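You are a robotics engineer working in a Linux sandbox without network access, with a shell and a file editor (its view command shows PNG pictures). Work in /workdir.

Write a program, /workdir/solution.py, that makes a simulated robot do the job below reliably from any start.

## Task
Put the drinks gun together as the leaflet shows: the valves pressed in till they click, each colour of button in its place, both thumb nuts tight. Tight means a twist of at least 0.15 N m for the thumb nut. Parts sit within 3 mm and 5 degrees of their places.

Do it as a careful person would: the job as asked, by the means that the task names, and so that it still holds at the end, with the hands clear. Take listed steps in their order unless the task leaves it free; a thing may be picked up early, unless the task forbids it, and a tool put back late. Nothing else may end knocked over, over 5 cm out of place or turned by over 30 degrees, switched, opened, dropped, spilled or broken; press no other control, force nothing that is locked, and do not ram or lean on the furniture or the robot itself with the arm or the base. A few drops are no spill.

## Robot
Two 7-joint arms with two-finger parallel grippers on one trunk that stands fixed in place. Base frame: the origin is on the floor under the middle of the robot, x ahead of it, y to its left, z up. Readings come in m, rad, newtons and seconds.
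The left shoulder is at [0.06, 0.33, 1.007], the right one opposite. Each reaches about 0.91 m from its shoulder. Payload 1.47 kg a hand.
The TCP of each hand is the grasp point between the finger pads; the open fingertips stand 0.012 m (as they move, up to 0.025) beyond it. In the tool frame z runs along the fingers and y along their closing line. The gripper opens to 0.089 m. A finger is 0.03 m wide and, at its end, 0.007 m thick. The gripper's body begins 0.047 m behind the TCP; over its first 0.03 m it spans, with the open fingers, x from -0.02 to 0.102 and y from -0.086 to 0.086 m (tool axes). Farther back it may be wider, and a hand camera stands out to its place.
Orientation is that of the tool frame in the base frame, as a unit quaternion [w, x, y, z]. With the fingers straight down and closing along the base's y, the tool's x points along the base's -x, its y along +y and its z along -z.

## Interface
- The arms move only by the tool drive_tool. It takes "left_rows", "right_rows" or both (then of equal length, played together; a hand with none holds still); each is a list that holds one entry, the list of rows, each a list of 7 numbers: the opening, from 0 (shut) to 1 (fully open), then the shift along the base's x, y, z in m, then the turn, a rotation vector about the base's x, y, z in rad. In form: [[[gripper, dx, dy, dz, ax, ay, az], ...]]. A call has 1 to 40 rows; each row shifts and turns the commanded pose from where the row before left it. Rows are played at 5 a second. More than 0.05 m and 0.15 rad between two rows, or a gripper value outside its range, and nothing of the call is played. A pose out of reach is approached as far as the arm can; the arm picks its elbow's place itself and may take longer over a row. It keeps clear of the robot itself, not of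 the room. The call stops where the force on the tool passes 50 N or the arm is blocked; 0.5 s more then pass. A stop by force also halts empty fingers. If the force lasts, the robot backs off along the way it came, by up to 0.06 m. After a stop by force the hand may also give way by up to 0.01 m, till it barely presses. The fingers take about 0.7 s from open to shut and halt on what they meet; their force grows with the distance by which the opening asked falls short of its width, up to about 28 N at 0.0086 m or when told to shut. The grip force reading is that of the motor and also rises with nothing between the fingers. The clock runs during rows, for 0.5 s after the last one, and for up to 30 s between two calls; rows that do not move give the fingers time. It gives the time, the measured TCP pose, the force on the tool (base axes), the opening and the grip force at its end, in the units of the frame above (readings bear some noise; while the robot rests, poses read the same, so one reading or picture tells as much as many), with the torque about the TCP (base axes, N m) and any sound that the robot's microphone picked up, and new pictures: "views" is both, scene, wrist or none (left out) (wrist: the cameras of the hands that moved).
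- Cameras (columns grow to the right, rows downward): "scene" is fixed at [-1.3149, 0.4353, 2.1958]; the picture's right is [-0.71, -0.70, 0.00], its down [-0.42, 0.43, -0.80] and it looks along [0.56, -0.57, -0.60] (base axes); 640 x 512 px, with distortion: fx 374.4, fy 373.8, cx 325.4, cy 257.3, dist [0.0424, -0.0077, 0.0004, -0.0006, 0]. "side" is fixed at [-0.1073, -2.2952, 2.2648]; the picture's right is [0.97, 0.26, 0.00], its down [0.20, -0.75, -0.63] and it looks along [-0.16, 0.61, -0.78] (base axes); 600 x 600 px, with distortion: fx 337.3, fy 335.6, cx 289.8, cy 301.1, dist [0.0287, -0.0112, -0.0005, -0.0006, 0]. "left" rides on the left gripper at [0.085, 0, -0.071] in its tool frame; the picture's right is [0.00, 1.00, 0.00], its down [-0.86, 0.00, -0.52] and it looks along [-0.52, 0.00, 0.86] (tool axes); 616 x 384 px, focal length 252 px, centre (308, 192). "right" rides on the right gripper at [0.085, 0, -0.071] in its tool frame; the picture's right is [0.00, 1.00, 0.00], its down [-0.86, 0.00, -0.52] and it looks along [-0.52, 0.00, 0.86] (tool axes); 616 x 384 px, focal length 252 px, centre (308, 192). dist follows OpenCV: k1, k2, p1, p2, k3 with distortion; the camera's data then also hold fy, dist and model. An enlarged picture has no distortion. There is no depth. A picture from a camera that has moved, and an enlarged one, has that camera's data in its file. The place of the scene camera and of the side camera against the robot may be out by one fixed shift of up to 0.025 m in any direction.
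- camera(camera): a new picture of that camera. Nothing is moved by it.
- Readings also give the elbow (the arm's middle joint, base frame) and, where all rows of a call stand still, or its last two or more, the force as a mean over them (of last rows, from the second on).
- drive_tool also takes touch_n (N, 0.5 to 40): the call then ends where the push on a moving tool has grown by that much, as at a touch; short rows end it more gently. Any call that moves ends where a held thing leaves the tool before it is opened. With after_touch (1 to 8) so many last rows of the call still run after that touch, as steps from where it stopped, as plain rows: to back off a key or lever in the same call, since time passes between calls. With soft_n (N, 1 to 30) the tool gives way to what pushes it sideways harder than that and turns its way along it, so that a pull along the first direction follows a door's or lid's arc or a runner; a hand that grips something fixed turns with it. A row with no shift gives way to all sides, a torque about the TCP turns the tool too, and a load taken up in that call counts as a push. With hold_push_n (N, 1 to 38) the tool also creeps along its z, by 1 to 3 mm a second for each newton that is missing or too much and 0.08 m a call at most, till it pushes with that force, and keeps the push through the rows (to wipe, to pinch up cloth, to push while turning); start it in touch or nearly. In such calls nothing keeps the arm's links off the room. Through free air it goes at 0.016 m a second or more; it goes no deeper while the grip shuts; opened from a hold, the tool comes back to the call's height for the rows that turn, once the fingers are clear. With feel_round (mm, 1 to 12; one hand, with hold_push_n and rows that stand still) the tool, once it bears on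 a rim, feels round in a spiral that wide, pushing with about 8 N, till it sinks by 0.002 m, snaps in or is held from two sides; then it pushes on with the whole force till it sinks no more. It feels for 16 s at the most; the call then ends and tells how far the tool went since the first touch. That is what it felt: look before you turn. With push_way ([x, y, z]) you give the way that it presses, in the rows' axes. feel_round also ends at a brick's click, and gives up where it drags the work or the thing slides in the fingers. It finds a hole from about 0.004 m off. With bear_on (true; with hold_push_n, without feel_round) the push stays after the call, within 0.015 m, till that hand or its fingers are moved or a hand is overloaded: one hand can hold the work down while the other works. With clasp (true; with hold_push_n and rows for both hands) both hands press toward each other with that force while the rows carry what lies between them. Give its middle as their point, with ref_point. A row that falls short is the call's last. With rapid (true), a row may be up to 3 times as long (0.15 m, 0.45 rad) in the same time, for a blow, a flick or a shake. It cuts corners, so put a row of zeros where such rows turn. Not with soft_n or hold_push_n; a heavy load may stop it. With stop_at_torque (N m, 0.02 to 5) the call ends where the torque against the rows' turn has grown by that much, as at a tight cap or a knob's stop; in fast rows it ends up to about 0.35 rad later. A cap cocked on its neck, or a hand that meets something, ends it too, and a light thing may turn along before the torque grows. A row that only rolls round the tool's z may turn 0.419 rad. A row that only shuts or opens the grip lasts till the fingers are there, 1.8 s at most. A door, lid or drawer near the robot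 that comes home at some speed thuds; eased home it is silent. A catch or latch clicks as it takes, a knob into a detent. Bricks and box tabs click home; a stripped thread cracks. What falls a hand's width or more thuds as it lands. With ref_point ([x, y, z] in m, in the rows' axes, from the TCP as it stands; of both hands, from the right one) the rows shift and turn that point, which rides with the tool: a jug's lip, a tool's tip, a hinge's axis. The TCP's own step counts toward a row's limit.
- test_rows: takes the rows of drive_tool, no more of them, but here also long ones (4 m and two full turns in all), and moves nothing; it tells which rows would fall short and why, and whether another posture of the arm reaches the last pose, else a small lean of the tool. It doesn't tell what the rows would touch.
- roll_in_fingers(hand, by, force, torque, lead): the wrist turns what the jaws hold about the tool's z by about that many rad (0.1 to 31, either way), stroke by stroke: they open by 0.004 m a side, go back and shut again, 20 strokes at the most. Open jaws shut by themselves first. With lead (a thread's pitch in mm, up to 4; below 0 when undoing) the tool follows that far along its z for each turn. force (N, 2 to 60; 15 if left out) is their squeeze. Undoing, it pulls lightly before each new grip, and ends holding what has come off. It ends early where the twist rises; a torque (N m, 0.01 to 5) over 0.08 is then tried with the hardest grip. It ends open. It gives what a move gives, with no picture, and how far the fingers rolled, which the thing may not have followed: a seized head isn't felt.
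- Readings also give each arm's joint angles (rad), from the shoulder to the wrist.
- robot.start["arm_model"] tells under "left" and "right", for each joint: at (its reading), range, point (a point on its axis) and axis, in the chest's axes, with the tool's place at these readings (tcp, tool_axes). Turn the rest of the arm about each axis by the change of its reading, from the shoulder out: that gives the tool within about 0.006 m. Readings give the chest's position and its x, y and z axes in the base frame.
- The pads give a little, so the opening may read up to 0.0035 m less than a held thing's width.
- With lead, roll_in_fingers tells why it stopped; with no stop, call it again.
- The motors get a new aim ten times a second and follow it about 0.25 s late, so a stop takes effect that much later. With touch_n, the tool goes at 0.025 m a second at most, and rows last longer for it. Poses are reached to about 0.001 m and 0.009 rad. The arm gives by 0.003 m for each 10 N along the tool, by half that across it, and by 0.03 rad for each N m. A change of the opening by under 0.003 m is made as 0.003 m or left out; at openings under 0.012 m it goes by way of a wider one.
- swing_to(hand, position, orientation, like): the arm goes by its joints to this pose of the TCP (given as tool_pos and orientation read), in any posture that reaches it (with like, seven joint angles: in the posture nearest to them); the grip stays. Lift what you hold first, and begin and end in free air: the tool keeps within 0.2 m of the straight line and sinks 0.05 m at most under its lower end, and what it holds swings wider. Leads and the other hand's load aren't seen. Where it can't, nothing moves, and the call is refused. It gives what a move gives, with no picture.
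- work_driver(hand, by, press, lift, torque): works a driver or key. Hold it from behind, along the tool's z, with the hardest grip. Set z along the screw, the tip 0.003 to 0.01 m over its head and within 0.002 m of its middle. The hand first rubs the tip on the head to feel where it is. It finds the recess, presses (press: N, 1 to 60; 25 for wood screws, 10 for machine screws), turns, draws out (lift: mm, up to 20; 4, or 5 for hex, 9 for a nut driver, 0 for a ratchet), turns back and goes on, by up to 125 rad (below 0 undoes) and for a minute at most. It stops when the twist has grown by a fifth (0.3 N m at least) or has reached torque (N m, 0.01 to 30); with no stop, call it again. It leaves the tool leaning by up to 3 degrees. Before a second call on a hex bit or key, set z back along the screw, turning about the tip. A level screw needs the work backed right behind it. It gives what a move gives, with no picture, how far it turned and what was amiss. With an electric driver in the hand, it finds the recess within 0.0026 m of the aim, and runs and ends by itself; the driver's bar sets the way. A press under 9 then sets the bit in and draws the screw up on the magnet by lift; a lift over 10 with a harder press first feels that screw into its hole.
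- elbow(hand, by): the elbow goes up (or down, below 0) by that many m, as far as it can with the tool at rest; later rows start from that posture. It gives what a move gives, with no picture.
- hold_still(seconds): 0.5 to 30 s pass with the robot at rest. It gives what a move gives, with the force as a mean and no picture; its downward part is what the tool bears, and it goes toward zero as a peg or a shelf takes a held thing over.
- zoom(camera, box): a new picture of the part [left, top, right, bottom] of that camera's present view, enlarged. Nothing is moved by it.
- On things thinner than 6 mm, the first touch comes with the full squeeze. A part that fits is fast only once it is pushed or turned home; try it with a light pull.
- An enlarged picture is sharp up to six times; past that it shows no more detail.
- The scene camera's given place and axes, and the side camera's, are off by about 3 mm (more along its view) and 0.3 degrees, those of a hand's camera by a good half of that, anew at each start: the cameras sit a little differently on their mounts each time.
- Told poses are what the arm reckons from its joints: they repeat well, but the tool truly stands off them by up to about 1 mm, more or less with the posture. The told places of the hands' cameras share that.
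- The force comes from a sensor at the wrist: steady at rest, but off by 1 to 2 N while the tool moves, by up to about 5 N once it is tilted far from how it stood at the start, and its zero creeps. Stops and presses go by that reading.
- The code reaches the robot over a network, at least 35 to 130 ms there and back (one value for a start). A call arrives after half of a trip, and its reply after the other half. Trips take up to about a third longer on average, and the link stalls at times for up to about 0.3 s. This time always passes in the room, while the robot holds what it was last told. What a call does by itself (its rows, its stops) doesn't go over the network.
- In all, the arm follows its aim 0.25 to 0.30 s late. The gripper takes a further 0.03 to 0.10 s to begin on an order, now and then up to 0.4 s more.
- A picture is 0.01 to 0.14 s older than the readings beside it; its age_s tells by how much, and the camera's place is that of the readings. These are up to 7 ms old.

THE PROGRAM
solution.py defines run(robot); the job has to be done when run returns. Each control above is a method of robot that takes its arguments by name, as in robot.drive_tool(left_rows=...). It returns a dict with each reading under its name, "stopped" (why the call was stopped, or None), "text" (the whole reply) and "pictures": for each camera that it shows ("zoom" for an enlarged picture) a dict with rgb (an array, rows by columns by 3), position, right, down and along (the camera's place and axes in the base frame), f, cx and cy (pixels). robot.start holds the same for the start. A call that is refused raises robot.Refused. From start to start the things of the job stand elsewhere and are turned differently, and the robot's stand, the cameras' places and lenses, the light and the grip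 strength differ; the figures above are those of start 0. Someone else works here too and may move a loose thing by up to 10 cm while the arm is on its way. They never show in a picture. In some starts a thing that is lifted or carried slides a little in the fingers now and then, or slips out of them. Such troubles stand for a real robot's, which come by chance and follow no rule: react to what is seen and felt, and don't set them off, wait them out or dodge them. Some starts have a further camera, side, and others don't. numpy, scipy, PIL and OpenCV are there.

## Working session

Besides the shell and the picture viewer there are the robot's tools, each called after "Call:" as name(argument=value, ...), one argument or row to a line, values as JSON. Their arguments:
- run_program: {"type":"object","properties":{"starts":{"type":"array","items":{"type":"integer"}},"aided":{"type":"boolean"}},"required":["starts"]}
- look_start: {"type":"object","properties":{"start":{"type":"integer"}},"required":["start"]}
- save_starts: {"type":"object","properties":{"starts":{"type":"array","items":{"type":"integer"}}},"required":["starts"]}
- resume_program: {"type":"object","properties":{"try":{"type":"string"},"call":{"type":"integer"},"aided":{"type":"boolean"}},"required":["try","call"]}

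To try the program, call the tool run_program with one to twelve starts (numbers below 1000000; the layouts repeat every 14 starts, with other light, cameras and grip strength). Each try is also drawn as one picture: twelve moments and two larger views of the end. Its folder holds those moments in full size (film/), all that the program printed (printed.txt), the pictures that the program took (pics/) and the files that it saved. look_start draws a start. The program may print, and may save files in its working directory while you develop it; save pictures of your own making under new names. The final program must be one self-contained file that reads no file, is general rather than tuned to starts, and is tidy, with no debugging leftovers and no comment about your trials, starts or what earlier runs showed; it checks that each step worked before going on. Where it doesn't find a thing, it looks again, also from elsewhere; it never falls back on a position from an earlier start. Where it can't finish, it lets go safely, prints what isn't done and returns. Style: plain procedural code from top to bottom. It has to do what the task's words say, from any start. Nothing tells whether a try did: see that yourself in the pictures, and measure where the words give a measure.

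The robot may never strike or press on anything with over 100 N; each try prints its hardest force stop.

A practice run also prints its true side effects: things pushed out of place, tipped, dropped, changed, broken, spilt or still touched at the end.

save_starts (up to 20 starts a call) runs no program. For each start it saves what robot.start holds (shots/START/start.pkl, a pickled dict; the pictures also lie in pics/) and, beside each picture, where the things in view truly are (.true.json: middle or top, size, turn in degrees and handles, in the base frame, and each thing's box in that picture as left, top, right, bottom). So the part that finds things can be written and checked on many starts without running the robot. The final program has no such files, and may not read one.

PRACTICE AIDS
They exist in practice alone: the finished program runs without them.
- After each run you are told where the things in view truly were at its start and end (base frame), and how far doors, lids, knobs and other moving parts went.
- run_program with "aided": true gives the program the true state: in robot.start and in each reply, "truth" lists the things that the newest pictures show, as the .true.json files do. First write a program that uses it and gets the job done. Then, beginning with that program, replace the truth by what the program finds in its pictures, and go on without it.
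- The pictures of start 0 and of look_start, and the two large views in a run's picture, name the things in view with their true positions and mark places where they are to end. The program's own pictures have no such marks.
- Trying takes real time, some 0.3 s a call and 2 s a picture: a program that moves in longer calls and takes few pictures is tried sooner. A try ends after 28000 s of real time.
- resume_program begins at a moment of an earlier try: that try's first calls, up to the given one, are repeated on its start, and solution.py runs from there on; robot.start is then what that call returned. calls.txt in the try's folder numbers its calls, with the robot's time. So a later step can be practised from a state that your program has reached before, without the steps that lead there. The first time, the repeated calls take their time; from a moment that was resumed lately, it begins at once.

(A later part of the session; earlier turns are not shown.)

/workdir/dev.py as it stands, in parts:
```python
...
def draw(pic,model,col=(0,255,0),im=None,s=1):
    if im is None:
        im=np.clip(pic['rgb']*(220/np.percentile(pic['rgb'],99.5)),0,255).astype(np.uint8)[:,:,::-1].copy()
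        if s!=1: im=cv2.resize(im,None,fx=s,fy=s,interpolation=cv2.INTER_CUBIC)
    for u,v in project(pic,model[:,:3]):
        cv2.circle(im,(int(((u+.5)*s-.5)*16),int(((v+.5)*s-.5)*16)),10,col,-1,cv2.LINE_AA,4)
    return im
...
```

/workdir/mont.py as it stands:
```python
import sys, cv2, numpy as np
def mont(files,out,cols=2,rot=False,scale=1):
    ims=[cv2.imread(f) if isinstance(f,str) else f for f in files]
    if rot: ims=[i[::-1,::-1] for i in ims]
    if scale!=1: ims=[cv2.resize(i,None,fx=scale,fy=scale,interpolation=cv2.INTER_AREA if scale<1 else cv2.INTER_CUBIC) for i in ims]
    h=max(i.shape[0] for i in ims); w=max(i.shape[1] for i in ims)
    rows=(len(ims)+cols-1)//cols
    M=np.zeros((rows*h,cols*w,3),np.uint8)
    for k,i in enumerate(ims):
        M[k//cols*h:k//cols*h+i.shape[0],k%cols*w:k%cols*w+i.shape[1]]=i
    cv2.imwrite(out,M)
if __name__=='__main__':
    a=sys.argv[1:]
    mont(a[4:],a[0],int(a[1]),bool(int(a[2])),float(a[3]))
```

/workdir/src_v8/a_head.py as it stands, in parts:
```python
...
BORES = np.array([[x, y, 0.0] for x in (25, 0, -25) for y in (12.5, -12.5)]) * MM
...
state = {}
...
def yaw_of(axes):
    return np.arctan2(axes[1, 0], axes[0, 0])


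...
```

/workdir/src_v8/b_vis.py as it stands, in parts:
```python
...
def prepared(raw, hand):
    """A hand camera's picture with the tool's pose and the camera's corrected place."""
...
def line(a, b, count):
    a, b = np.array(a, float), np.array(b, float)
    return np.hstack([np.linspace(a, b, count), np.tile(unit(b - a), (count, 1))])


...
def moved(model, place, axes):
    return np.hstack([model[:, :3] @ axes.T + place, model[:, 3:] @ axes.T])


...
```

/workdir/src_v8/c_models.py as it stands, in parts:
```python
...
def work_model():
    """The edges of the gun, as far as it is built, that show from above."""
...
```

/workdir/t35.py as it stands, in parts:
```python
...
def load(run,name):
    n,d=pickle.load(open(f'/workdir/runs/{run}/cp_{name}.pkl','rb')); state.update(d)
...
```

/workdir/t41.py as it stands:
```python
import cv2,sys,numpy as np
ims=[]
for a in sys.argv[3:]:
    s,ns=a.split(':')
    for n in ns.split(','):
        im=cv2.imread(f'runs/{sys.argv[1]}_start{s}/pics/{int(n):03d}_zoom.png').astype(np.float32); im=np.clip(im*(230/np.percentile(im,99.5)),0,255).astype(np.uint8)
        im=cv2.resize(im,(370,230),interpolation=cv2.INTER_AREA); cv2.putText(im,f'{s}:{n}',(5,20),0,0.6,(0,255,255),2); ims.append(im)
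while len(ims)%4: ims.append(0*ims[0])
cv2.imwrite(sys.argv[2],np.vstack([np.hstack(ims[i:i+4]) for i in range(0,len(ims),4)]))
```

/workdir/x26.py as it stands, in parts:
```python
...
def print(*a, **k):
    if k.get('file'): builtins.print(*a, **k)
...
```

Call:
run_program(
  starts=[112,113,114,115,116,117,118,119,120,121,122,125],
)

```text
start 112: the program ran to its end; ended at 757 s after 545 calls; force stops 0; side effects: none; picture: runs/055_start112/film.png
truly, at the start (base frame, m): red button middle [0.535, -0.042, 0.738], turned -108.0 degrees; yellow button middle [0.514, -0.13, 0.738], turned -64.0 degrees; green button middle [0.626, -0.137, 0.738], turned -82.0 degrees; orange button middle [0.672, -0.19, 0.738], turned -81.0 degrees; white button middle [0.63, -0.049, 0.738], turned -108.0 degrees; blue button middle [0.564, -0.119, 0.738], turned -62.0 degrees; retainer plate middle [0.774, 0.139, 0.744], turned -87.0 degrees; face plate middle [0.744, -0.095, 0.747], turned -112.0 degrees; valve cartridge middle [0.568, 0.19, 0.749], turned -107.0 degrees; valve cartridge middle [0.556, 0.15, 0.749], turned -107.0 degrees; valve cartridge middle [0.544, 0.11, 0.749], turned -107.0 degrees; valve cartridge middle [0.609, 0.178, 0.749], turned -107.0 degrees; valve cartridge middle [0.597, 0.138, 0.749], turned -107.0 degrees; valve cartridge middle [0.584, 0.098, 0.749], turned -107.0 degrees; thumb nut middle [0.68, 0.097, 0.741], turned -66.0 degrees; thumb nut middle [0.716, -0.183, 0.741], turned -116.0 degrees
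truly, at the end (base frame, m): red button middle [0.78, 0.027, 0.819], turned -88.0 degrees; yellow button middle [0.78, 0.002, 0.819], turned -91.0 degrees; green button middle [0.755, 0.028, 0.819], turned -88.0 degrees; orange button middle [0.755, 0.003, 0.819], turned -94.0 degrees; white button middle [0.731, 0.028, 0.819], turned -164.0 degrees; blue button middle [0.73, 0.003, 0.819], turned -96.0 degrees; retainer plate middle [0.755, 0.015, 0.806], turned -90.0 degrees; face plate middle [0.755, 0.014, 0.814], turned -91.0 degrees; valve cartridge middle [0.73, 0.027, 0.803], turned -123.0 degrees; valve cartridge middle [0.755, 0.027, 0.803], turned -108.0 degrees; valve cartridge middle [0.78, 0.027, 0.803], turned -107.0 degrees; valve cartridge middle [0.73, 0.002, 0.803], turned -122.0 degrees; valve cartridge middle [0.755, 0.002, 0.803], turned -122.0 degrees; valve cartridge middle [0.78, 0.002, 0.803], turned -108.0 degrees; thumb nut middle [0.806, 0.014, 0.83], turned -39.0 degrees; thumb nut middle [0.704, 0.015, 0.83], turned -119.0 degrees
The drinks gun is put together.

start 113: the program ran to its end; ended at 722 s after 506 calls; force stops 0; side effects: none; picture: runs/055_start113/film.png
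truly, at the start (base frame, m): red button middle [0.705, -0.169, 0.738], turned -97.0 degrees; yellow button middle [0.527, -0.107, 0.738], turned -92.0 degrees; green button middle [0.517, -0.002, 0.738], turned -107.0 degrees; orange button middle [0.578, -0.195, 0.738], turned -115.0 degrees; white button middle [0.619, -0.088, 0.738], turned -60.0 degrees; blue button middle [0.564, -0.144, 0.738], turned -98.0 degrees; retainer plate middle [0.688, 0.116, 0.744], turned -80.0 degrees; face plate middle [0.734, -0.084, 0.747], turned -90.0 degrees; valve cartridge middle [0.542, 0.187, 0.749], turned -97.0 degrees; valve cartridge middle [0.537, 0.145, 0.749], turned -97.0 degrees; valve cartridge middle [0.532, 0.104, 0.749], turned -97.0 degrees; valve cartridge middle [0.583, 0.182, 0.749], turned -97.0 degrees; valve cartridge middle [0.579, 0.141, 0.749], turned -97.0 degrees; valve cartridge middle [0.574, 0.099, 0.749], turned -97.0 degrees; thumb nut middle [0.791, 0.103, 0.741], turned -96.0 degrees; thumb nut middle [0.78, -0.159, 0.741], turned -109.0 degrees
truly, at the end (base frame, m): red button middle [0.78, 0.027, 0.82], turned -86.0 degrees; yellow button middle [0.779, 0.002, 0.82], turned -91.0 degrees; green button middle [0.755, 0.028, 0.82], turned -90.0 degrees; orange button middle [0.754, 0.003, 0.82], turned -96.0 degrees; white button middle [0.729, 0.028, 0.819], turned -88.0 degrees; blue button middle [0.729, 0.003, 0.819], turned -91.0 degrees; retainer plate middle [0.755, 0.015, 0.806], turned -91.0 degrees; face plate middle [0.755, 0.015, 0.814], turned -91.0 degrees; valve cartridge middle [0.73, 0.027, 0.803], turned -112.0 degrees; valve cartridge middle [0.755, 0.027, 0.804], turned -100.0 degrees; valve cartridge middle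 [0.78, 0.027, 0.804], turned -99.0 degrees; valve cartridge middle [0.73, 0.002, 0.803], turned -112.0 degrees; valve cartridge middle [0.755, 0.002, 0.804], turned -113.0 degrees; valve cartridge middle [0.78, 0.002, 0.804], turned -96.0 degrees; thumb nut middle [0.806, 0.014, 0.83], turned -100.0 degrees; thumb nut middle [0.704, 0.015, 0.83], turned -111.0 degrees
The drinks gun is put together.

start 114: the program ran to its end; ended at 982 s after 737 calls; force stops 1, the hardest at 50 N; side effects: none; picture: runs/055_start114/film.png
truly, at the start (base frame, m): red button middle [0.649, -0.148, 0.738], turned -98.0 degrees; yellow button middle [0.566, -0.196, 0.738], turned -73.0 degrees; green button middle [0.606, -0.048, 0.738], turned -119.0 degrees; orange button middle [0.554, -0.078, 0.738], turned -68.0 degrees; white button middle [0.638, -0.108, 0.738], turned -73.0 degrees; blue button middle [0.697, -0.11, 0.738], turned -84.0 degrees; retainer plate middle [0.719, 0.118, 0.744], turned -88.0 degrees; face plate middle [0.792, -0.116, 0.747], turned -91.0 degrees; valve cartridge middle [0.528, 0.203, 0.749], turned -63.0 degrees; valve cartridge middle [0.547, 0.166, 0.749], turned -63.0 degrees; valve cartridge middle [0.566, 0.129, 0.749], turned -63.0 degrees; valve cartridge middle [0.565, 0.222, 0.749], turned -63.0 degrees; valve cartridge middle [0.584, 0.185, 0.749], turned -63.0 degrees; valve cartridge middle [0.603, 0.148, 0.749], turned -63.0 degrees; thumb nut middle [0.685, 0.235, 0.741], turned -69.0 degrees; thumb nut middle [0.811, -0.186, 0.741], turned -57.0 degrees
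truly, at the end (base frame, m): red button middle [0.78, 0.027, 0.819], turned -89.0 degrees; yellow button middle [0.779, 0.002, 0.819], turned -89.0 degrees; green button middle [0.755, 0.027, 0.819], turned -162.0 degrees; orange button middle [0.754, 0.003, 0.819], turned -83.0 degrees; white button middle [0.73, 0.028, 0.819], turned -87.0 degrees; blue button middle [0.729, 0.003, 0.819], turned -91.0 degrees; retainer plate middle [0.754, 0.014, 0.806], turned -90.0 degrees; face plate middle [0.754, 0.015, 0.814], turned -90.0 degrees; valve cartridge middle [0.78, 0.027, 0.803], turned -63.0 degrees; valve cartridge middle [0.78, 0.002, 0.803], turned -79.0 degrees; valve cartridge middle [0.73, 0.027, 0.803], turned -62.0 degrees; valve cartridge middle [0.755, 0.027, 0.803], turned -63.0 degrees; valve cartridge middle [0.755, 0.002, 0.803], turned -79.0 degrees; valve cartridge middle [0.73, 0.002, 0.803], turned -78.0 degrees; thumb nut middle [0.704, 0.015, 0.83], turned -65.0 degrees; thumb nut middle [0.806, 0.014, 0.83], turned -19.0 degrees
nut: the fingers did not shut on it
nut: the part slipped out of the fingers
nut: the part slipped out of the fingers
nut: the part slipped out of the fingers
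The drinks gun is put together.

start 115: the program ran to its end; ended at 791 s after 528 calls; force stops 0; side effects: none; picture: runs/055_start115/film.png
truly, at the start (base frame, m): red button middle [0.583, -0.043, 0.738], turned -66.0 degrees; yellow button middle [0.51, -0.148, 0.738], turned -100.0 degrees; green button middle [0.653, -0.144, 0.738], turned -87.0 degrees; orange button middle [0.55, -0.12, 0.738], turned -106.0 degrees; white button middle [0.673, -0.041, 0.738], turned -73.0 degrees; blue button middle [0.601, -0.137, 0.738], turned -106.0 degrees; retainer plate middle [0.783, 0.126, 0.744], turned -82.0 degrees; face plate middle [0.772, -0.093, 0.747], turned -98.0 degrees; valve cartridge middle [0.626, 0.238, 0.749], turned -88.0 degrees; valve cartridge middle [0.628, 0.196, 0.749], turned -88.0 degrees; valve cartridge middle [0.629, 0.154, 0.749], turned -88.0 degrees; valve cartridge middle [0.668, 0.239, 0.749], turned -88.0 degrees; valve cartridge middle [0.67, 0.198, 0.749], turned -88.0 degrees; valve cartridge middle [0.671, 0.156, 0.749], turned -88.0 degrees; thumb nut middle [0.77, 0.232, 0.741], turned -78.0 degrees; thumb nut middle [0.7, -0.177, 0.741], turned -79.0 degrees
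truly, at the end (base frame, m): red button middle [0.78, 0.027, 0.819], turned -86.0 degrees; yellow button middle [0.78, 0.002, 0.819], turned -97.0 degrees; green button middle [0.755, 0.028, 0.819], turned -91.0 degrees; orange button middle [0.755, 0.003, 0.819], turned -107.0 degrees; white button middle [0.73, 0.028, 0.819], turned -91.0 degrees; blue button middle [0.729, 0.003, 0.819], turned -97.0 degrees; retainer plate middle [0.755, 0.015, 0.806], turned -90.0 degrees; face plate middle [0.755, 0.015, 0.814], turned -90.0 degrees; valve cartridge middle [0.755, 0.002, 0.803], turned -103.0 degrees; valve cartridge middle [0.78, 0.002, 0.803], turned -103.0 degrees; valve cartridge middle [0.78, 0.027, 0.803], turned -88.0 degrees; valve cartridge middle [0.73, 0.002, 0.803], turned -118.0 degrees; valve cartridge middle [0.73, 0.027, 0.803], turned -87.0 degrees; valve cartridge middle [0.755, 0.027, 0.803], turned -88.0 degrees; thumb nut middle [0.806, 0.014, 0.83], turned -139.0 degrees; thumb nut middle [0.704, 0.015, 0.83], turned -83.0 degrees
The drinks gun is put together.

start 116: the program ran to its end; ended at 765 s after 542 calls; force stops 0; side effects: none; picture: runs/055_start116/film.png
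truly, at the start (base frame, m): red button middle [0.675, -0.13, 0.738], turned -101.0 degrees; yellow button middle [0.591, -0.173, 0.738], turned -111.0 degrees; green button middle [0.683, -0.07, 0.738], turned -80.0 degrees; orange button middle [0.526, -0.086, 0.738], turned -100.0 degrees; white button middle [0.624, -0.058, 0.738], turned -117.0 degrees; blue button middle [0.655, -0.175, 0.738], turned -74.0 degrees; retainer plate middle [0.755, 0.132, 0.744], turned -87.0 degrees; face plate middle [0.782, -0.103, 0.747], turned -74.0 degrees; valve cartridge middle [0.592, 0.213, 0.749], turned -86.0 degrees; valve cartridge middle [0.595, 0.172, 0.749], turned -86.0 degrees; valve cartridge middle [0.598, 0.13, 0.749], turned -86.0 degrees; valve cartridge middle [0.634, 0.217, 0.749], turned -86.0 degrees; valve cartridge middle [0.637, 0.175, 0.749], turned -86.0 degrees; valve cartridge middle [0.64, 0.133, 0.749], turned -86.0 degrees; thumb nut middle [0.748, 0.213, 0.741], turned -94.0 degrees; thumb nut middle [0.77, -0.195, 0.741], turned -82.0 degrees
truly, at the end (base frame, m): red button middle [0.78, 0.027, 0.82], turned -92.0 degrees; yellow button middle [0.78, 0.002, 0.819], turned -95.0 degrees; green button middle [0.755, 0.028, 0.82], turned -90.0 degrees; orange button middle [0.754, 0.003, 0.819], turned -91.0 degrees; white button middle [0.73, 0.028, 0.82], turned -96.0 degrees; blue button middle [0.729, 0.003, 0.819], turned -95.0 degrees; retainer plate middle [0.755, 0.015, 0.806], turned -91.0 degrees; face plate middle [0.754, 0.014, 0.814], turned -91.0 degrees; valve cartridge middle [0.755, 0.002, 0.803], turned -117.0 degrees; valve cartridge middle [0.78, 0.002, 0.803], turned -100.0 degrees; valve cartridge middle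 [0.78, 0.027, 0.804], turned -86.0 degrees; valve cartridge middle [0.73, 0.002, 0.803], turned -101.0 degrees; valve cartridge middle [0.73, 0.027, 0.804], turned -86.0 degrees; valve cartridge middle [0.755, 0.027, 0.804], turned -86.0 degrees; thumb nut middle [0.806, 0.014, 0.83], turned -142.0 degrees; thumb nut middle [0.704, 0.015, 0.83], turned -56.0 degrees
blue button: the fingers did not shut on it
The drinks gun is put together.

start 117: the program ran to its end; ended at 1118 s after 969 calls; force stops 0; side effects: none; picture: runs/055_start117/film.png
truly, at the start (base frame, m): red button middle [0.539, -0.062, 0.738], turned -67.0 degrees; yellow button middle [0.656, -0.143, 0.738], turned -73.0 degrees; green button middle [0.589, -0.084, 0.738], turned -102.0 degrees; orange button middle [0.524, -0.146, 0.738], turned -122.0 degrees; white button middle [0.651, -0.094, 0.738], turned -73.0 degrees; blue button middle [0.7, -0.04, 0.738], turned -95.0 degrees; retainer plate middle [0.718, 0.123, 0.744], turned -103.0 degrees; face plate middle [0.746, -0.113, 0.747], turned -90.0 degrees; valve cartridge middle [0.569, 0.199, 0.749], turned -102.0 degrees; valve cartridge middle [0.56, 0.158, 0.749], turned -102.0 degrees; valve cartridge middle [0.551, 0.116, 0.749], turned -102.0 degrees; valve cartridge middle [0.61, 0.19, 0.749], turned -102.0 degrees; valve cartridge middle [0.601, 0.149, 0.749], turned -102.0 degrees; valve cartridge middle [0.592, 0.108, 0.749], turned -102.0 degrees; thumb nut middle [0.749, 0.207, 0.741], turned -89.0 degrees; thumb nut middle [0.705, -0.186, 0.741], turned -100.0 degrees
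truly, at the end (base frame, m): red button middle [0.595, -0.161, 0.738], turned -118.0 degrees; yellow button middle [0.656, -0.143, 0.738], turned -73.0 degrees; green button middle [0.589, -0.084, 0.738], turned -102.0 degrees; orange button middle [0.524, -0.146, 0.738], turned -122.0 degrees; white button middle [0.651, -0.094, 0.738], turned -73.0 degrees; blue button middle [0.7, -0.04, 0.738], turned -95.0 degrees; retainer plate middle [0.755, 0.009, 0.812], turned -90.0 degrees; face plate middle [0.746, -0.113, 0.747], turned -90.0 degrees; valve cartridge middle [0.781, 0.022, 0.812], turned -120.0 degrees; valve cartridge middle [0.78, -0.002, 0.806], turned -117.0 degrees; valve cartridge middle [0.755, 0.023, 0.812], turned -103.0 degrees; valve cartridge middle [0.755, -0.002, 0.806], turned -131.0 degrees; valve cartridge middle [0.73, 0.023, 0.812], turned -102.0 degrees; valve cartridge middle [0.73, -0.002, 0.806], turned -119.0 degrees; thumb nut middle [0.749, 0.207, 0.741], turned -89.0 degrees; thumb nut middle [0.705, -0.186, 0.741], turned -100.0 degrees
red button: the fingers did not shut on it
red button: it would not go into its place
red button: it would not go into its place
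red button: it would not go into its place
red button: it would not go into its place
red button: it would not go into its place
red button: it would not go into its place
red button: it would not go into its place
red button: it would not go into its place
Stopped: the red button could not be fitted. Not done: red button, yellow button, green button, orange button, white button, blue button, face plate, nut, nut.

start 118: the program ran to its end; ended at 701 s after 495 calls; force stops 0; side effects: none; picture: runs/055_start118/film.png
truly, at the start (base frame, m): red button middle [0.54, -0.077, 0.738], turned -81.0 degrees; yellow button middle [0.562, -0.189, 0.738], turned -56.0 degrees; green button middle [0.586, -0.094, 0.738], turned -77.0 degrees; orange button middle [0.632, -0.189, 0.738], turned -69.0 degrees; white button middle [0.652, -0.096, 0.738], turned -73.0 degrees; blue button middle [0.578, -0.132, 0.738], turned -92.0 degrees; retainer plate middle [0.694, 0.118, 0.744], turned -75.0 degrees; face plate middle [0.759, -0.097, 0.747], turned -89.0 degrees; valve cartridge middle [0.522, 0.196, 0.749], turned -81.0 degrees; valve cartridge middle [0.528, 0.155, 0.749], turned -81.0 degrees; valve cartridge middle [0.535, 0.113, 0.749], turned -81.0 degrees; valve cartridge middle [0.563, 0.203, 0.749], turned -81.0 degrees; valve cartridge middle [0.57, 0.161, 0.749], turned -81.0 degrees; valve cartridge middle [0.577, 0.12, 0.749], turned -81.0 degrees; thumb nut middle [0.665, 0.206, 0.741], turned -120.0 degrees; thumb nut middle [0.756, -0.167, 0.741], turned -109.0 degrees
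truly, at the end (base frame, m): red button middle [0.78, 0.027, 0.819], turned -83.0 degrees; yellow button middle [0.78, 0.002, 0.82], turned -92.0 degrees; green button middle [0.755, 0.028, 0.819], turned -79.0 degrees; orange button middle [0.755, 0.003, 0.819], turned -99.0 degrees; white button middle [0.73, 0.028, 0.819], turned -78.0 degrees; blue button middle [0.73, 0.003, 0.819], turned -99.0 degrees; retainer plate middle [0.755, 0.015, 0.806], turned -90.0 degrees; face plate middle [0.755, 0.015, 0.814], turned -91.0 degrees; valve cartridge middle [0.78, 0.027, 0.803], turned -81.0 degrees; valve cartridge middle [0.78, 0.002, 0.804], turned -96.0 degrees; valve cartridge middle [0.755, 0.002, 0.803], turned -96.0 degrees; valve cartridge middle [0.755, 0.027, 0.803], turned -82.0 degrees; valve cartridge middle [0.73, 0.027, 0.803], turned -81.0 degrees; valve cartridge middle [0.73, 0.002, 0.803], turned -95.0 degrees; thumb nut middle [0.806, 0.014, 0.83], turned -151.0 degrees; thumb nut middle [0.704, 0.015, 0.83], turned -113.0 degrees
The drinks gun is put together.

start 119: the program ran to its end; ended at 717 s after 518 calls; force stops 0; side effects: none; picture: runs/055_start119/film.png
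truly, at the start (base frame, m): red button middle [0.637, -0.132, 0.738], turned -81.0 degrees; yellow button middle [0.549, -0.162, 0.738], turned -79.0 degrees; green button middle [0.583, -0.056, 0.738], turned -95.0 degrees; orange button middle [0.754, -0.199, 0.738], turned -108.0 degrees; white button middle [0.633, -0.068, 0.738], turned -96.0 degrees; blue button middle [0.62, -0.191, 0.738], turned -101.0 degrees; retainer plate middle [0.777, 0.129, 0.744], turned -87.0 degrees; face plate middle [0.742, -0.1, 0.747], turned -101.0 degrees; valve cartridge middle [0.618, 0.251, 0.749], turned -90.0 degrees; valve cartridge middle [0.618, 0.209, 0.749], turned -90.0 degrees; valve cartridge middle [0.618, 0.167, 0.749], turned -90.0 degrees; valve cartridge middle [0.66, 0.251, 0.749], turned -90.0 degrees; valve cartridge middle [0.66, 0.209, 0.749], turned -90.0 degrees; valve cartridge middle [0.66, 0.167, 0.749], turned -90.0 degrees; thumb nut middle [0.66, 0.091, 0.741], turned -124.0 degrees; thumb nut middle [0.703, -0.185, 0.741], turned -124.0 degrees
truly, at the end (base frame, m): red button middle [0.779, 0.027, 0.82], turned -88.0 degrees; yellow button middle [0.779, 0.002, 0.82], turned -104.0 degrees; green button middle [0.754, 0.027, 0.82], turned -88.0 degrees; orange button middle [0.754, 0.003, 0.819], turned -94.0 degrees; white button middle [0.73, 0.027, 0.82], turned -88.0 degrees; blue button middle [0.729, 0.002, 0.819], turned -93.0 degrees; retainer plate middle [0.755, 0.015, 0.806], turned -91.0 degrees; face plate middle [0.755, 0.015, 0.814], turned -91.0 degrees; valve cartridge middle [0.755, 0.002, 0.803], turned -121.0 degrees; valve cartridge middle [0.78, 0.002, 0.804], turned -105.0 degrees; valve cartridge middle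 [0.78, 0.027, 0.804], turned -90.0 degrees; valve cartridge middle [0.73, 0.002, 0.803], turned -120.0 degrees; valve cartridge middle [0.73, 0.027, 0.804], turned -91.0 degrees; valve cartridge middle [0.755, 0.027, 0.804], turned -91.0 degrees; thumb nut middle [0.806, 0.014, 0.83], turned -125.0 degrees; thumb nut middle [0.704, 0.015, 0.83], turned -130.0 degrees
The drinks gun is put together.

start 120: the program ran to its end; ended at 670 s after 499 calls; force stops 0; side effects: none; picture: runs/055_start120/film.png
truly, at the start (base frame, m): red button middle [0.689, -0.184, 0.738], turned -68.0 degrees; yellow button middle [0.544, -0.092, 0.738], turned -108.0 degrees; green button middle [0.668, -0.145, 0.738], turned -92.0 degrees; orange button middle [0.607, -0.174, 0.738], turned -98.0 degrees; white button middle [0.631, -0.053, 0.738], turned -95.0 degrees; blue button middle [0.641, -0.102, 0.738], turned -97.0 degrees; retainer plate middle [0.761, 0.114, 0.744], turned -78.0 degrees; face plate middle [0.778, -0.087, 0.747], turned -74.0 degrees; valve cartridge middle [0.577, 0.226, 0.749], turned -75.0 degrees; valve cartridge middle [0.588, 0.186, 0.749], turned -75.0 degrees; valve cartridge middle [0.599, 0.145, 0.749], turned -75.0 degrees; valve cartridge middle [0.618, 0.237, 0.749], turned -75.0 degrees; valve cartridge middle [0.629, 0.197, 0.749], turned -75.0 degrees; valve cartridge middle [0.64, 0.156, 0.749], turned -75.0 degrees; thumb nut middle [0.711, 0.193, 0.741], turned -101.0 degrees; thumb nut middle [0.729, -0.162, 0.741], turned -92.0 degrees
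truly, at the end (base frame, m): red button middle [0.78, 0.027, 0.819], turned -87.0 degrees; yellow button middle [0.78, 0.002, 0.819], turned -89.0 degrees; green button middle [0.756, 0.028, 0.819], turned -88.0 degrees; orange button middle [0.755, 0.003, 0.819], turned -83.0 degrees; white button middle [0.73, 0.028, 0.819], turned -106.0 degrees; blue button middle [0.73, 0.003, 0.819], turned -94.0 degrees; retainer plate middle [0.755, 0.015, 0.806], turned -91.0 degrees; face plate middle [0.755, 0.015, 0.814], turned -91.0 degrees; valve cartridge middle [0.755, 0.002, 0.803], turned -105.0 degrees; valve cartridge middle [0.78, 0.002, 0.803], turned -89.0 degrees; valve cartridge middle [0.78, 0.027, 0.803], turned -75.0 degrees; valve cartridge middle [0.73, 0.003, 0.803], turned -89.0 degrees; valve cartridge middle [0.73, 0.028, 0.803], turned -74.0 degrees; valve cartridge middle [0.755, 0.027, 0.803], turned -75.0 degrees; thumb nut middle [0.806, 0.015, 0.83], turned -134.0 degrees; thumb nut middle [0.704, 0.015, 0.83], turned -137.0 degrees
The drinks gun is put together.

start 121: the program ran to its end; ended at 756 s after 525 calls; force stops 0; side effects: none; picture: runs/055_start121/film.png
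truly, at the start (base frame, m): red button middle [0.649, -0.137, 0.738], turned -91.0 degrees; yellow button middle [0.547, -0.164, 0.738], turned -112.0 degrees; green button middle [0.534, -0.077, 0.738], turned -86.0 degrees; orange button middle [0.615, -0.189, 0.738], turned -101.0 degrees; white button middle [0.623, -0.059, 0.738], turned -113.0 degrees; blue button middle [0.583, -0.085, 0.738], turned -94.0 degrees; retainer plate middle [0.766, 0.135, 0.744], turned -101.0 degrees; face plate middle [0.754, -0.097, 0.747], turned -85.0 degrees; valve cartridge middle [0.614, 0.207, 0.749], turned -115.0 degrees; valve cartridge middle [0.597, 0.169, 0.749], turned -115.0 degrees; valve cartridge middle [0.579, 0.131, 0.749], turned -115.0 degrees; valve cartridge middle [0.652, 0.19, 0.749], turned -115.0 degrees; valve cartridge middle [0.635, 0.152, 0.749], turned -115.0 degrees; valve cartridge middle [0.617, 0.114, 0.749], turned -115.0 degrees; thumb nut middle [0.758, 0.213, 0.741], turned -121.0 degrees; thumb nut middle [0.686, -0.188, 0.741], turned -81.0 degrees
truly, at the end (base frame, m): red button middle [0.78, 0.028, 0.819], turned -85.0 degrees; yellow button middle [0.779, 0.003, 0.82], turned -85.0 degrees; green button middle [0.755, 0.028, 0.82], turned -85.0 degrees; orange button middle [0.754, 0.003, 0.819], turned -99.0 degrees; white button middle [0.73, 0.028, 0.819], turned -83.0 degrees; blue button middle [0.729, 0.003, 0.819], turned -108.0 degrees; retainer plate middle [0.755, 0.015, 0.806], turned -91.0 degrees; face plate middle [0.754, 0.015, 0.814], turned -90.0 degrees; valve cartridge middle [0.73, 0.028, 0.803], turned -115.0 degrees; valve cartridge middle [0.755, 0.027, 0.804], turned -115.0 degrees; valve cartridge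 middle [0.78, 0.027, 0.803], turned -115.0 degrees; valve cartridge middle [0.73, 0.003, 0.803], turned -128.0 degrees; valve cartridge middle [0.755, 0.002, 0.803], turned -128.0 degrees; valve cartridge middle [0.78, 0.002, 0.804], turned -129.0 degrees; thumb nut middle [0.806, 0.015, 0.83], turned -150.0 degrees; thumb nut middle [0.704, 0.015, 0.83], turned -84.0 degrees
The drinks gun is put together.

start 122: the program ran to its end; ended at 806 s after 576 calls; force stops 0; side effects: none; picture: runs/055_start122/film.png
truly, at the start (base frame, m): red button middle [0.636, -0.136, 0.738], turned -111.0 degrees; yellow button middle [0.51, -0.053, 0.738], turned -83.0 degrees; green button middle [0.602, -0.043, 0.738], turned -57.0 degrees; orange button middle [0.529, -0.159, 0.738], turned -63.0 degrees; white button middle [0.644, -0.076, 0.738], turned -103.0 degrees; blue button middle [0.677, -0.201, 0.738], turned -90.0 degrees; retainer plate middle [0.774, 0.114, 0.744], turned -92.0 degrees; face plate middle [0.759, -0.088, 0.747], turned -101.0 degrees; valve cartridge middle [0.614, 0.178, 0.749], turned -82.0 degrees; valve cartridge middle [0.62, 0.137, 0.749], turned -82.0 degrees; valve cartridge middle [0.626, 0.095, 0.749], turned -82.0 degrees; valve cartridge middle [0.656, 0.184, 0.749], turned -82.0 degrees; valve cartridge middle [0.662, 0.143, 0.749], turned -82.0 degrees; valve cartridge middle [0.668, 0.101, 0.749], turned -82.0 degrees; thumb nut middle [0.767, 0.243, 0.741], turned -88.0 degrees; thumb nut middle [0.723, -0.191, 0.741], turned -85.0 degrees
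truly, at the end (base frame, m): red button middle [0.78, 0.027, 0.82], turned -81.0 degrees; yellow button middle [0.779, 0.002, 0.819], turned -94.0 degrees; green button middle [0.754, 0.027, 0.82], turned -87.0 degrees; orange button middle [0.754, 0.003, 0.819], turned -89.0 degrees; white button middle [0.73, 0.028, 0.82], turned -83.0 degrees; blue button middle [0.729, 0.003, 0.819], turned -94.0 degrees; retainer plate middle [0.755, 0.015, 0.806], turned -91.0 degrees; face plate middle [0.755, 0.014, 0.814], turned -90.0 degrees; valve cartridge middle [0.78, 0.027, 0.804], turned -82.0 degrees; valve cartridge middle [0.78, 0.002, 0.803], turned -95.0 degrees; valve cartridge middle [0.755, 0.027, 0.804], turned -75.0 degrees; valve cartridge middle [0.755, 0.002, 0.803], turned -113.0 degrees; valve cartridge middle [0.73, 0.027, 0.804], turned -84.0 degrees; valve cartridge middle [0.73, 0.002, 0.803], turned -95.0 degrees; thumb nut middle [0.806, 0.014, 0.83], turned -166.0 degrees; thumb nut middle [0.704, 0.015, 0.83], turned -88.0 degrees
white button: the part slipped out of the fingers
The drinks gun is put together.

start 125: the program ran to its end; ended at 794 s after 584 calls; force stops 0; side effects: none; picture: runs/055_start125/film.png
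truly, at the start (base frame, m): red button middle [0.419, 0.322, 0.738], turned -83.0 degrees; yellow button middle [0.556, 0.368, 0.738], turned -37.0 degrees; green button middle [0.349, 0.376, 0.738], turned -61.0 degrees; orange button middle [0.541, 0.264, 0.738], turned -75.0 degrees; white button middle [0.518, 0.426, 0.738], turned -28.0 degrees; blue button middle [0.482, 0.324, 0.738], turned -56.0 degrees; retainer plate middle [0.459, 0.623, 0.744], turned -40.0 degrees; face plate middle [0.618, 0.455, 0.747], turned -45.0 degrees; valve cartridge middle [0.266, 0.542, 0.749], turned -42.0 degrees; valve cartridge middle [0.297, 0.514, 0.749], turned -42.0 degrees; valve cartridge middle [0.329, 0.486, 0.749], turned -42.0 degrees; valve cartridge middle [0.294, 0.573, 0.749], turned -42.0 degrees; valve cartridge middle [0.325, 0.545, 0.749], turned -42.0 degrees; valve cartridge middle [0.357, 0.517, 0.749], turned -42.0 degrees; thumb nut middle [0.299, 0.67, 0.741], turned -24.0 degrees; thumb nut middle [0.666, 0.389, 0.741], turned -40.0 degrees
truly, at the end (base frame, m): red button middle [0.532, 0.571, 0.82], turned -40.0 degrees; yellow button middle [0.55, 0.553, 0.819], turned -54.0 degrees; green button middle [0.514, 0.553, 0.819], turned -50.0 degrees; orange button middle [0.532, 0.536, 0.82], turned -51.0 degrees; white button middle [0.496, 0.536, 0.819], turned -35.0 degrees; blue button middle [0.514, 0.518, 0.82], turned -50.0 degrees; retainer plate middle [0.523, 0.544, 0.806], turned -45.0 degrees; face plate middle [0.523, 0.545, 0.814], turned -45.0 degrees; valve cartridge middle [0.532, 0.571, 0.804], turned -12.0 degrees; valve cartridge middle [0.55, 0.553, 0.803], turned -12.0 degrees; valve cartridge middle [0.515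, 0.554, 0.803], turned 2.0 degrees; valve cartridge middle [0.532, 0.536, 0.804], turned -25.0 degrees; valve cartridge middle [0.497, 0.536, 0.803], turned 2.0 degrees; valve cartridge middle [0.515, 0.518, 0.804], turned -27.0 degrees; thumb nut middle [0.56, 0.581, 0.83], turned -131.0 degrees; thumb nut middle [0.487, 0.509, 0.83], turned -32.0 degrees
The drinks gun is put together.
```

```bash
cd /workdir && cmp solution.py final_v3.py && ls runs/055_start117/pics | grep png | tr '\n' ' ' | sed 's/_zoom.png//g'; echo; python3 - <<'EOF'
L=[l.split() for l in open('/workdir/runs/055_start117/calls.txt')]
t=[float(l[1]) for l in L]
print(' '.join(f"{L[i][0]}:{'Z' if L[i][3]=='zoom' else 'T' if L[i][3]=='test_rows' else ('S' if L[i][3]=='swing_to' else '')+str(round(t[i]-t[i-1],1))}" for i in range(215,345)))
EOF
```

```text
000_left.png 000_right.png 000_scene.png 000_side.png 006 007_left.png 011 020 024 027 031 034 037 042 045 054 077 082 090 1003 1011 109 114 122 143 147 156 177 181 189 209 213 221 240 244 247 255 267 271 280 283 286 289 292 296 299 302 306 309 317 324 332 340 349 356 375 378 382 385 388 391 394 397 401 405 412 419 427 434 442 451 470 473 476 479 482 485 488 491 496 499 506 513 520 528 536 544 563 566 569 572 575 578 582 585 589 592 599 606 615 622 630 638 657 660 663 666 669 672 676 679 683 686 693 701 708 716 724 732 751 754 757 760 763 766 769 772 776 779 786 794 801 809 817 825 844 847 850 853 856 859 862 865 869 873 880 887 895 902 910 918 936 939 942 945 948 951 954 957 961 965 972 980 987 995 
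216:1.2 217:2.2 218:1.5 219:2.0 220:T 221:2.6 222:Z 223:1.4 224:4.2 225:1.0 226:1.4 227:1.2 228:1.0 229:2.2 230:1.4 231:T 232:1.4 233:Z 234:T 235:T 236:2.4 237:Z 238:1.1 239:2.4 240:1.2 241:1.0 242:1.8 243:T 244:1.9 245:Z 246:T 247:2.0 248:Z 249:T 250:2.2 251:Z 252:T 253:3.1 254:Z 255:T 256:2.2 257:Z 258:T 259:2.0 260:Z 261:T 262:2.6 263:Z 264:T 265:1.8 266:Z 267:T 268:T 269:2.5 270:Z 271:T 272:2.2 273:Z 274:1.2 275:2.2 276:1.2 277:2.0 278:T 279:3.8 280:Z 281:1.3 282:1.0 283:1.4 284:1.4 285:1.4 286:1.0 287:Z 288:1.1 289:1.3 290:1.4 291:1.3 292:1.4 293:1.0 294:Z 295:1.1 296:0.9 297:1.2 298:1.4 299:1.4 300:1.4 301:1.0 302:Z 303:1.1 304:1.0 305:1.2 306:1.4 307:1.4 308:1.4 309:1.0 310:Z 311:1.1 312:1.3 313:1.4 314:1.4 315:1.3 316:1.0 317:Z 318:1.1 319:1.0 320:1.2 321:1.4 322:1.4 323:1.4 324:1.0 325:2.4 326:T 327:T 328:3.0 329:1.3 330:2.5 331:1.0 332:1.6 333:T 334:2.4 335:Z 336:T 337:2.0 338:Z 339:T 340:2.2 341:Z 342:T 343:3.0 344:Z 345:T
```

```bash
cd /workdir && python3 t41.py 055 pics/r1.png 117:240,255,267,271,280,283,286,289,296,299,306,317; cat src/f_search.py; sed -n 168,178p src/e_plan.py
```

```text
# ---------------------------------------------------------------- looking round

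def look_down(point, height, yaw, hand=None):
    """Bring a camera with open fingers over a point, so that it looks straight down. Gives the hand."""
    options = []
    blocks = None if state["gun"] is None else np.vstack([obstacles(), surroundings()])
    for candidate, back, swivel, higher in itertools.product([hand] if hand else HANDS, (0.05, 0.09, 0.14),
                                                             (0, 0.4, -0.4), (0, 0.04, 0.08)):
        axes = leaning(yaw + swivel, 0.54 + (back - 0.05) / height)
        target = point - back * heading(yaw + swivel) + (height + higher) * UP - axes @ CAMERA_PLACE, axes
        cost = 30 * back + 5 * abs(swivel) + 15 * higher + 3 * (candidate != state["working"])
        cost += reach_cost(candidate, target)
        if np.isfinite(cost) and (blocks is None or room(hand_points(FULL_OPENING), target, blocks) > 0.015):
            options.append((cost, candidate, target))
    for _, hand, target in sorted(options, key=lambda option: option[0])[:16:3]:
        use(hand)
        state["jaws"][hand] = FULL_OPENING
        try:
            travel(hand, target)
        except Trouble:
            continue
        if hand not in state["calibrated"]:
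            calibrate_camera(hand)
        return hand
    raise Trouble("a place to look at is out of reach")


def gun_at(place, yaw):
    """Take a near look at a hole pattern. Gives the gun's pose if that is what it is."""
    yaw = wrap(yaw - np.arctan2(place[1], place[0]), np.pi) + np.arctan2(place[1], place[0])
    hand = look_down(place, 0.22, yaw)
    pic = look(hand, place, 0.22)
    model = in_view(pic, moved(work_model(), place, about_z(yaw)))
    shift, rotation, support = fit_edges([(pic, model)], place, [slide(axis, 9 * MM) for axis in np.eye(3)]
                                         + [spin(UP, 0.05)], step=1.2 * MM)
    place, axes = place + shift, rotation @ about_z(yaw)
    ends = [np.median(colours_at(pic, disc(place + way * 0.085 * axes[:, 0], 0.01))) for way in (-1, 1)]
    log("gun_at", place / MM, np.degrees(yaw_of(axes)), support, np.array(ends))  #DEV
    if support < 0.55 or min(ends) > 0.8:
        return None
    return place, axes @ about_z(np.pi * np.argmin(ends))


def find_gun():
    """Search the space before the robot for the gun's six bores, first where the hands point."""
    middle = pose("left")[0] + pose("right")[0]
    ahead = np.arctan2(middle[1], middle[0])
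    for hand in HANDS:
        park(hand)
    for swivel, distance in itertools.product((0, 0.5, -0.5, 1.0, -1.0), (0.68, 0.5)):
        point = distance * heading(ahead + swivel) + (USUAL_TABLE_HEIGHT + GUN_HEIGHT) * UP
        pic = look(look_down(point, 0.27, ahead + swivel))
        patterns = hole_patterns(pic, point[2], 7.8 * MM)
        log("patterns", [(round(s, 2), np.round(p, 3)) for s, p, _ in patterns])  #DEV
        for _, place, yaw in [pattern for pattern in patterns if pattern[0] > 0.4][:2]:
            state["gun"] = gun_at(place, yaw)
            if state["gun"] is not None:
                return
    raise Trouble("the gun was not found")


def feel_handle(hand):
    """Touch the gun's handle with the shut fingertips. Gives how much higher it is felt than it was thought."""
    target = corner_pose(on_gun(HANDLE_TOP), yaw_of(state["gun"][1]), 0.66, 0.0)
    state["jaws"][hand] = 0.0
    travel(hand, raised(target, 0.06))
    move(hand, raised(target, 9 * MM), settle=1)
    touched = feel_down(hand, 18 * MM)
    error = pose(hand)[0][2] - target[0][2] - 0.4 * MM
    state["zeroed"][hand] = reading(hand, "joint angles")[0]
    log("gun height", hand, state["gun"][0][2] / MM, error / MM, state["sag"][hand] / MM)  #DEV
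    lift(hand, 0.05, pace=0.025)
    if not touched or error > 7 * MM:
        raise Trouble("the gun's handle is not where it was seen")
    return error


def swung_round(hand):
    """Whether an arm is due to be zeroed: the heights that it reads shift a little when its shoulder swings round."""
    return hand not in state["zeroed"] or abs(wrap(reading(hand, "joint angles")[0] - state["zeroed"][hand])) > 1.3


def inspect_gun(hand, yaw):
    """Measure the gun's place anew, for it has some play in its stand. Gives the picture."""
    place, axes = state["gun"]
    look_down(place + 0.025 * heading(yaw), 0.19, yaw, hand)
    if swung_round(hand):
        with contextlib.suppress(Trouble):
            error = feel_handle(hand)
            state["sag"][hand], state["aim"][hand] = state["sag"][hand] + error, raised(state["aim"][hand], -error)
        look_down(place + 0.025 * heading(yaw), 0.19, yaw, hand)
        state["zeroed"][hand] = reading(hand, "joint angles")[0]
    pic = look(hand, place, 0.15)
    freedoms = level_slides(4 * MM) + [spin(UP, 0.02)] * all(kind == "valve" for kind, _ in state["built"])
    shift, rotation, support = fit_edges([(pic, in_view(pic, moved(work_model(), place, axes)))], place, freedoms)
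    log("gun", shift / MM, yaw_of(rotation), support, (place + shift) / MM)  #DEV
    if support > 0.4:
        state["gun"], state["seen_from"] = (place + shift, rotation @ axes), (hand, yaw)
    return pic


def come_to(hand, goal, opening, yaw):
    """Travel with the empty hand, and once more by way of the gun if the arm turns out due to be zeroed."""
    state["jaws"][hand] = opening
    travel(hand, goal)
    if swung_round(hand):
        with contextlib.suppress(Trouble):
            inspect_gun(hand, yaw)
        state["jaws"][hand] = opening
        travel(hand, goal)


def look_over(views):
    """Pictures of the table from some viewpoints, each with the first one that was taken from there."""
    pairs = []
    for view in views:
        x, y, height, aim, span = view
        first = state["first_views"].get(view, {})
        try:
            hand = look_down(on_gun([x, y, -GUN_HEIGHT]), height, yaw_of(state["gun"][1]), first.get("hand"))
        except Trouble:
            continue
        pic = look(hand, on_gun([x, aim, -GUN_HEIGHT]), span)
        pairs.append((pic, state["first_views"].setdefault(view, pic)))
    return pairs


def known_parts():
    """The kind and pose of each part that is known to be loose or built in."""
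    return ([(part["kind"], *part["pose"]) for part in state["loose"]]
            + [(kind, on_gun(seat), state["gun"][1]) for kind, seat in state["built"]])


def missing(name):
    return state["wanted"].count(name) > sum(part["name"] == name for part in state["loose"])


def in_rack(point):
    return "rack" in state["fixtures"] and gaps(point[None], np.array(state["fixtures"]["rack"])).min() < 0


def note_laid_out(part):
    """Add a part of the kit as it is laid out to the loose ones, with the rest that it lies on."""
    kind, (place, axes), fixtures = part["kind"], part["pose"], state["fixtures"]
    state["fixtures"] = {}
    taken = gaps(place[None], solid(obstacles()[1:])).min() < 4 * MM
    state["fixtures"] = fixtures
    if taken or not missing(part["name"]) or (in_rack(place) and kind != "valve"):
        return
    if kind in PLATES:
        place[2] = table_height() + REST_HEIGHT
        fixtures[kind] = [block(place + axes @ [x, 0, 0], yaw_of(axes), half, table_height() + top)
                          for x, *half, top in REST_BLOCKS]
    elif "rack" in fixtures and not in_rack(place):
        place[2] = table_height()
    state["loose"].append(part)


def survey_kit():
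    """Find the parts as they are laid out on both sides of the gun."""
    pics = [pic for pic, _ in look_over(USUAL_VIEWS) if pic["eye"][2] > table_height() + 0.28]
    racks = [rack for pic in pics for rack in racks_in(pic)]
    if racks:
        state["fixtures"]["rack"] = [max(racks, key=lambda rack: rack[3] * rack[4])]
    found = [part for pic in pics for part in plates_in(pic) + round_parts_in(pic)]
    for part in sorted(found, key=lambda part: (part["kind"] not in PLATES, -part["support"])):
        note_laid_out(part)
    log("loose", *[f"{p['name'][:6]}{np.round(p['pose'][0] / MM)}{p['support']:.2f}" for p in state["loose"]])  #DEV

def creep(hand, *poses, touch=5, settle=0):
    """Move slowly where room is tight. After a touch off the mapped area, the hands keep out of there if they can."""
    if go(hand, *poses, pace=5 * MM, settle=settle, touch_n=touch):
        if room(hand_points(float(reading(hand, "opening"))), pose(hand), surroundings()) < 0:
            state["wariness"] *= 4
        raise Trouble("the fingers met something on their way to it")


def travel(hand, goal):
    """Go to a pose by the lowest simple path on which the hand and its load clear everything.
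```

View /workdir/pics/r1.png

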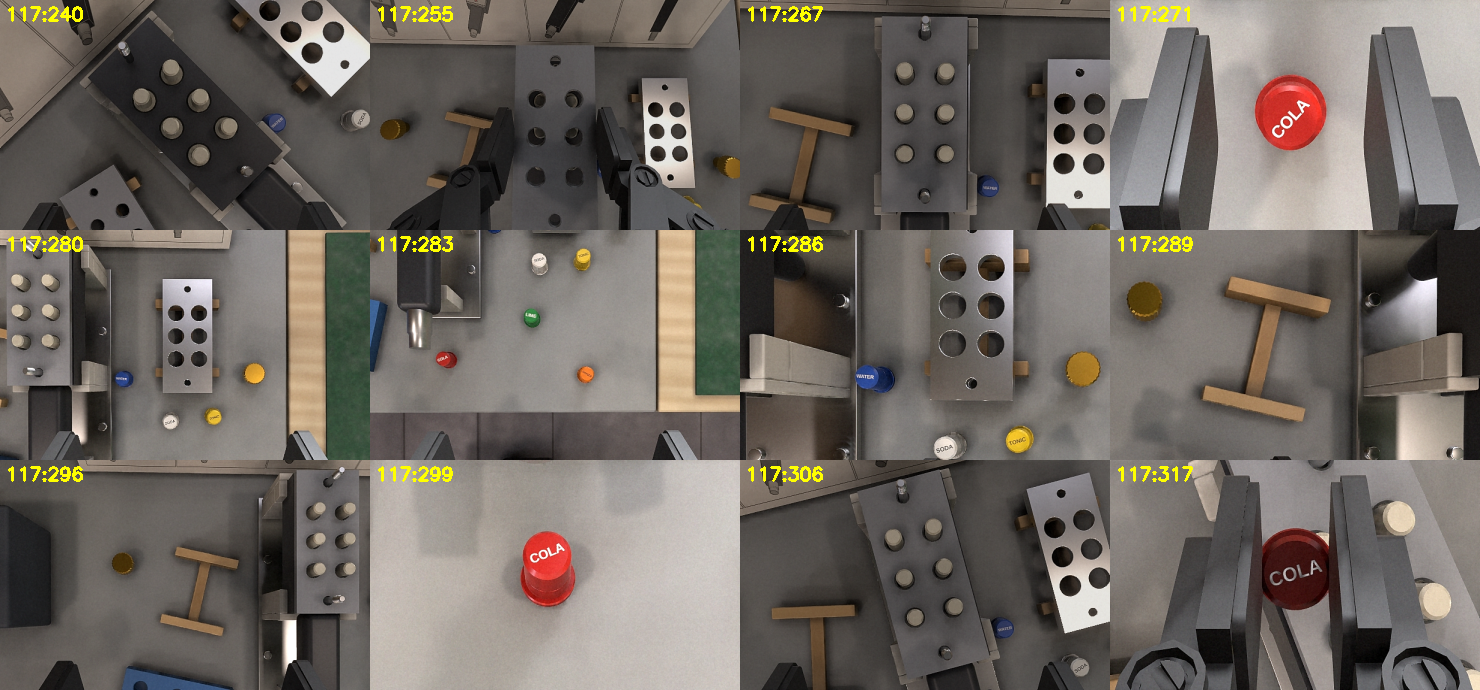

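```bash
cd /workdir && cat > t42.py <<'EOF'
from dev import *
import json
run='runs/055_start117'; ims=[]
state['gun']=(np.array([0.755,0.015,0.8035]),np.eye(3)); state['built']=[('valve',b) for b in BORES]+[('retainer',np.zeros(3))]
for n in (24,27,267,271,280,283,292,296,306):
    d=json.load(open(f'{run}/pics/{n:03d}_zoom.json')); d['rgb']=cv2.imread(f'{run}/pics/{n:03d}_zoom.png')[:,:,::-1]
    p=prepared(d,'left'); print(n,{k:v for k,v in d.items() if k in('camera','of','name')},np.round(p['tcp'],3),round(yaw_of(p['tool']),2),round(p['tool'][2,0],2))
    m=np.vstack([work_model(),line([-.174,.017,-.002],[-.062,.017,-.002],30),line([-.174,-.017,-.002],[-.062,-.017,-.002],30)])
    ims.append(cv2.resize(draw(p,moved(m,*state['gun'])),(500,312),interpolation=cv2.INTER_AREA))
cv2.imwrite('pics/m.png',np.vstack([np.hstack(ims[i:i+3]) for i in range(0,9,3)]))
print(list(d))
EOF
python3 t42.py; ls runs/055_start117/film
```

```text
24 {} [ 0.47 -0.11  0.93] 0.0 0.51
27 {} [ 0.64 -0.17  0.81] 0.01 0.51
267 {} [0.69 0.01 0.89] 0.01 0.51
271 {} [ 0.54 -0.06  0.81] -0.42 0.6
280 {} [ 0.65 -0.11  0.93] -0.0 0.52
283 {} [ 0.47 -0.11  0.92] 0.0 0.51
292 {} [0.47 0.14 0.93] 0.01 0.51
296 {} [0.65 0.14 0.93] -0.0 0.51
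306 {} [0.69 0.03 0.89] -0.26 0.52
['position', 'right', 'down', 'along', 'f', 'cx', 'cy', 'age_s', 'rgb']
00_0s.png
01_39s.png
02_87s.png
03_128s.png
04_177s.png
05_277s.png
06_382s.png
07_585s.png
08_684s.png
09_803s.png
10_988s.png
11_1118s.png
```

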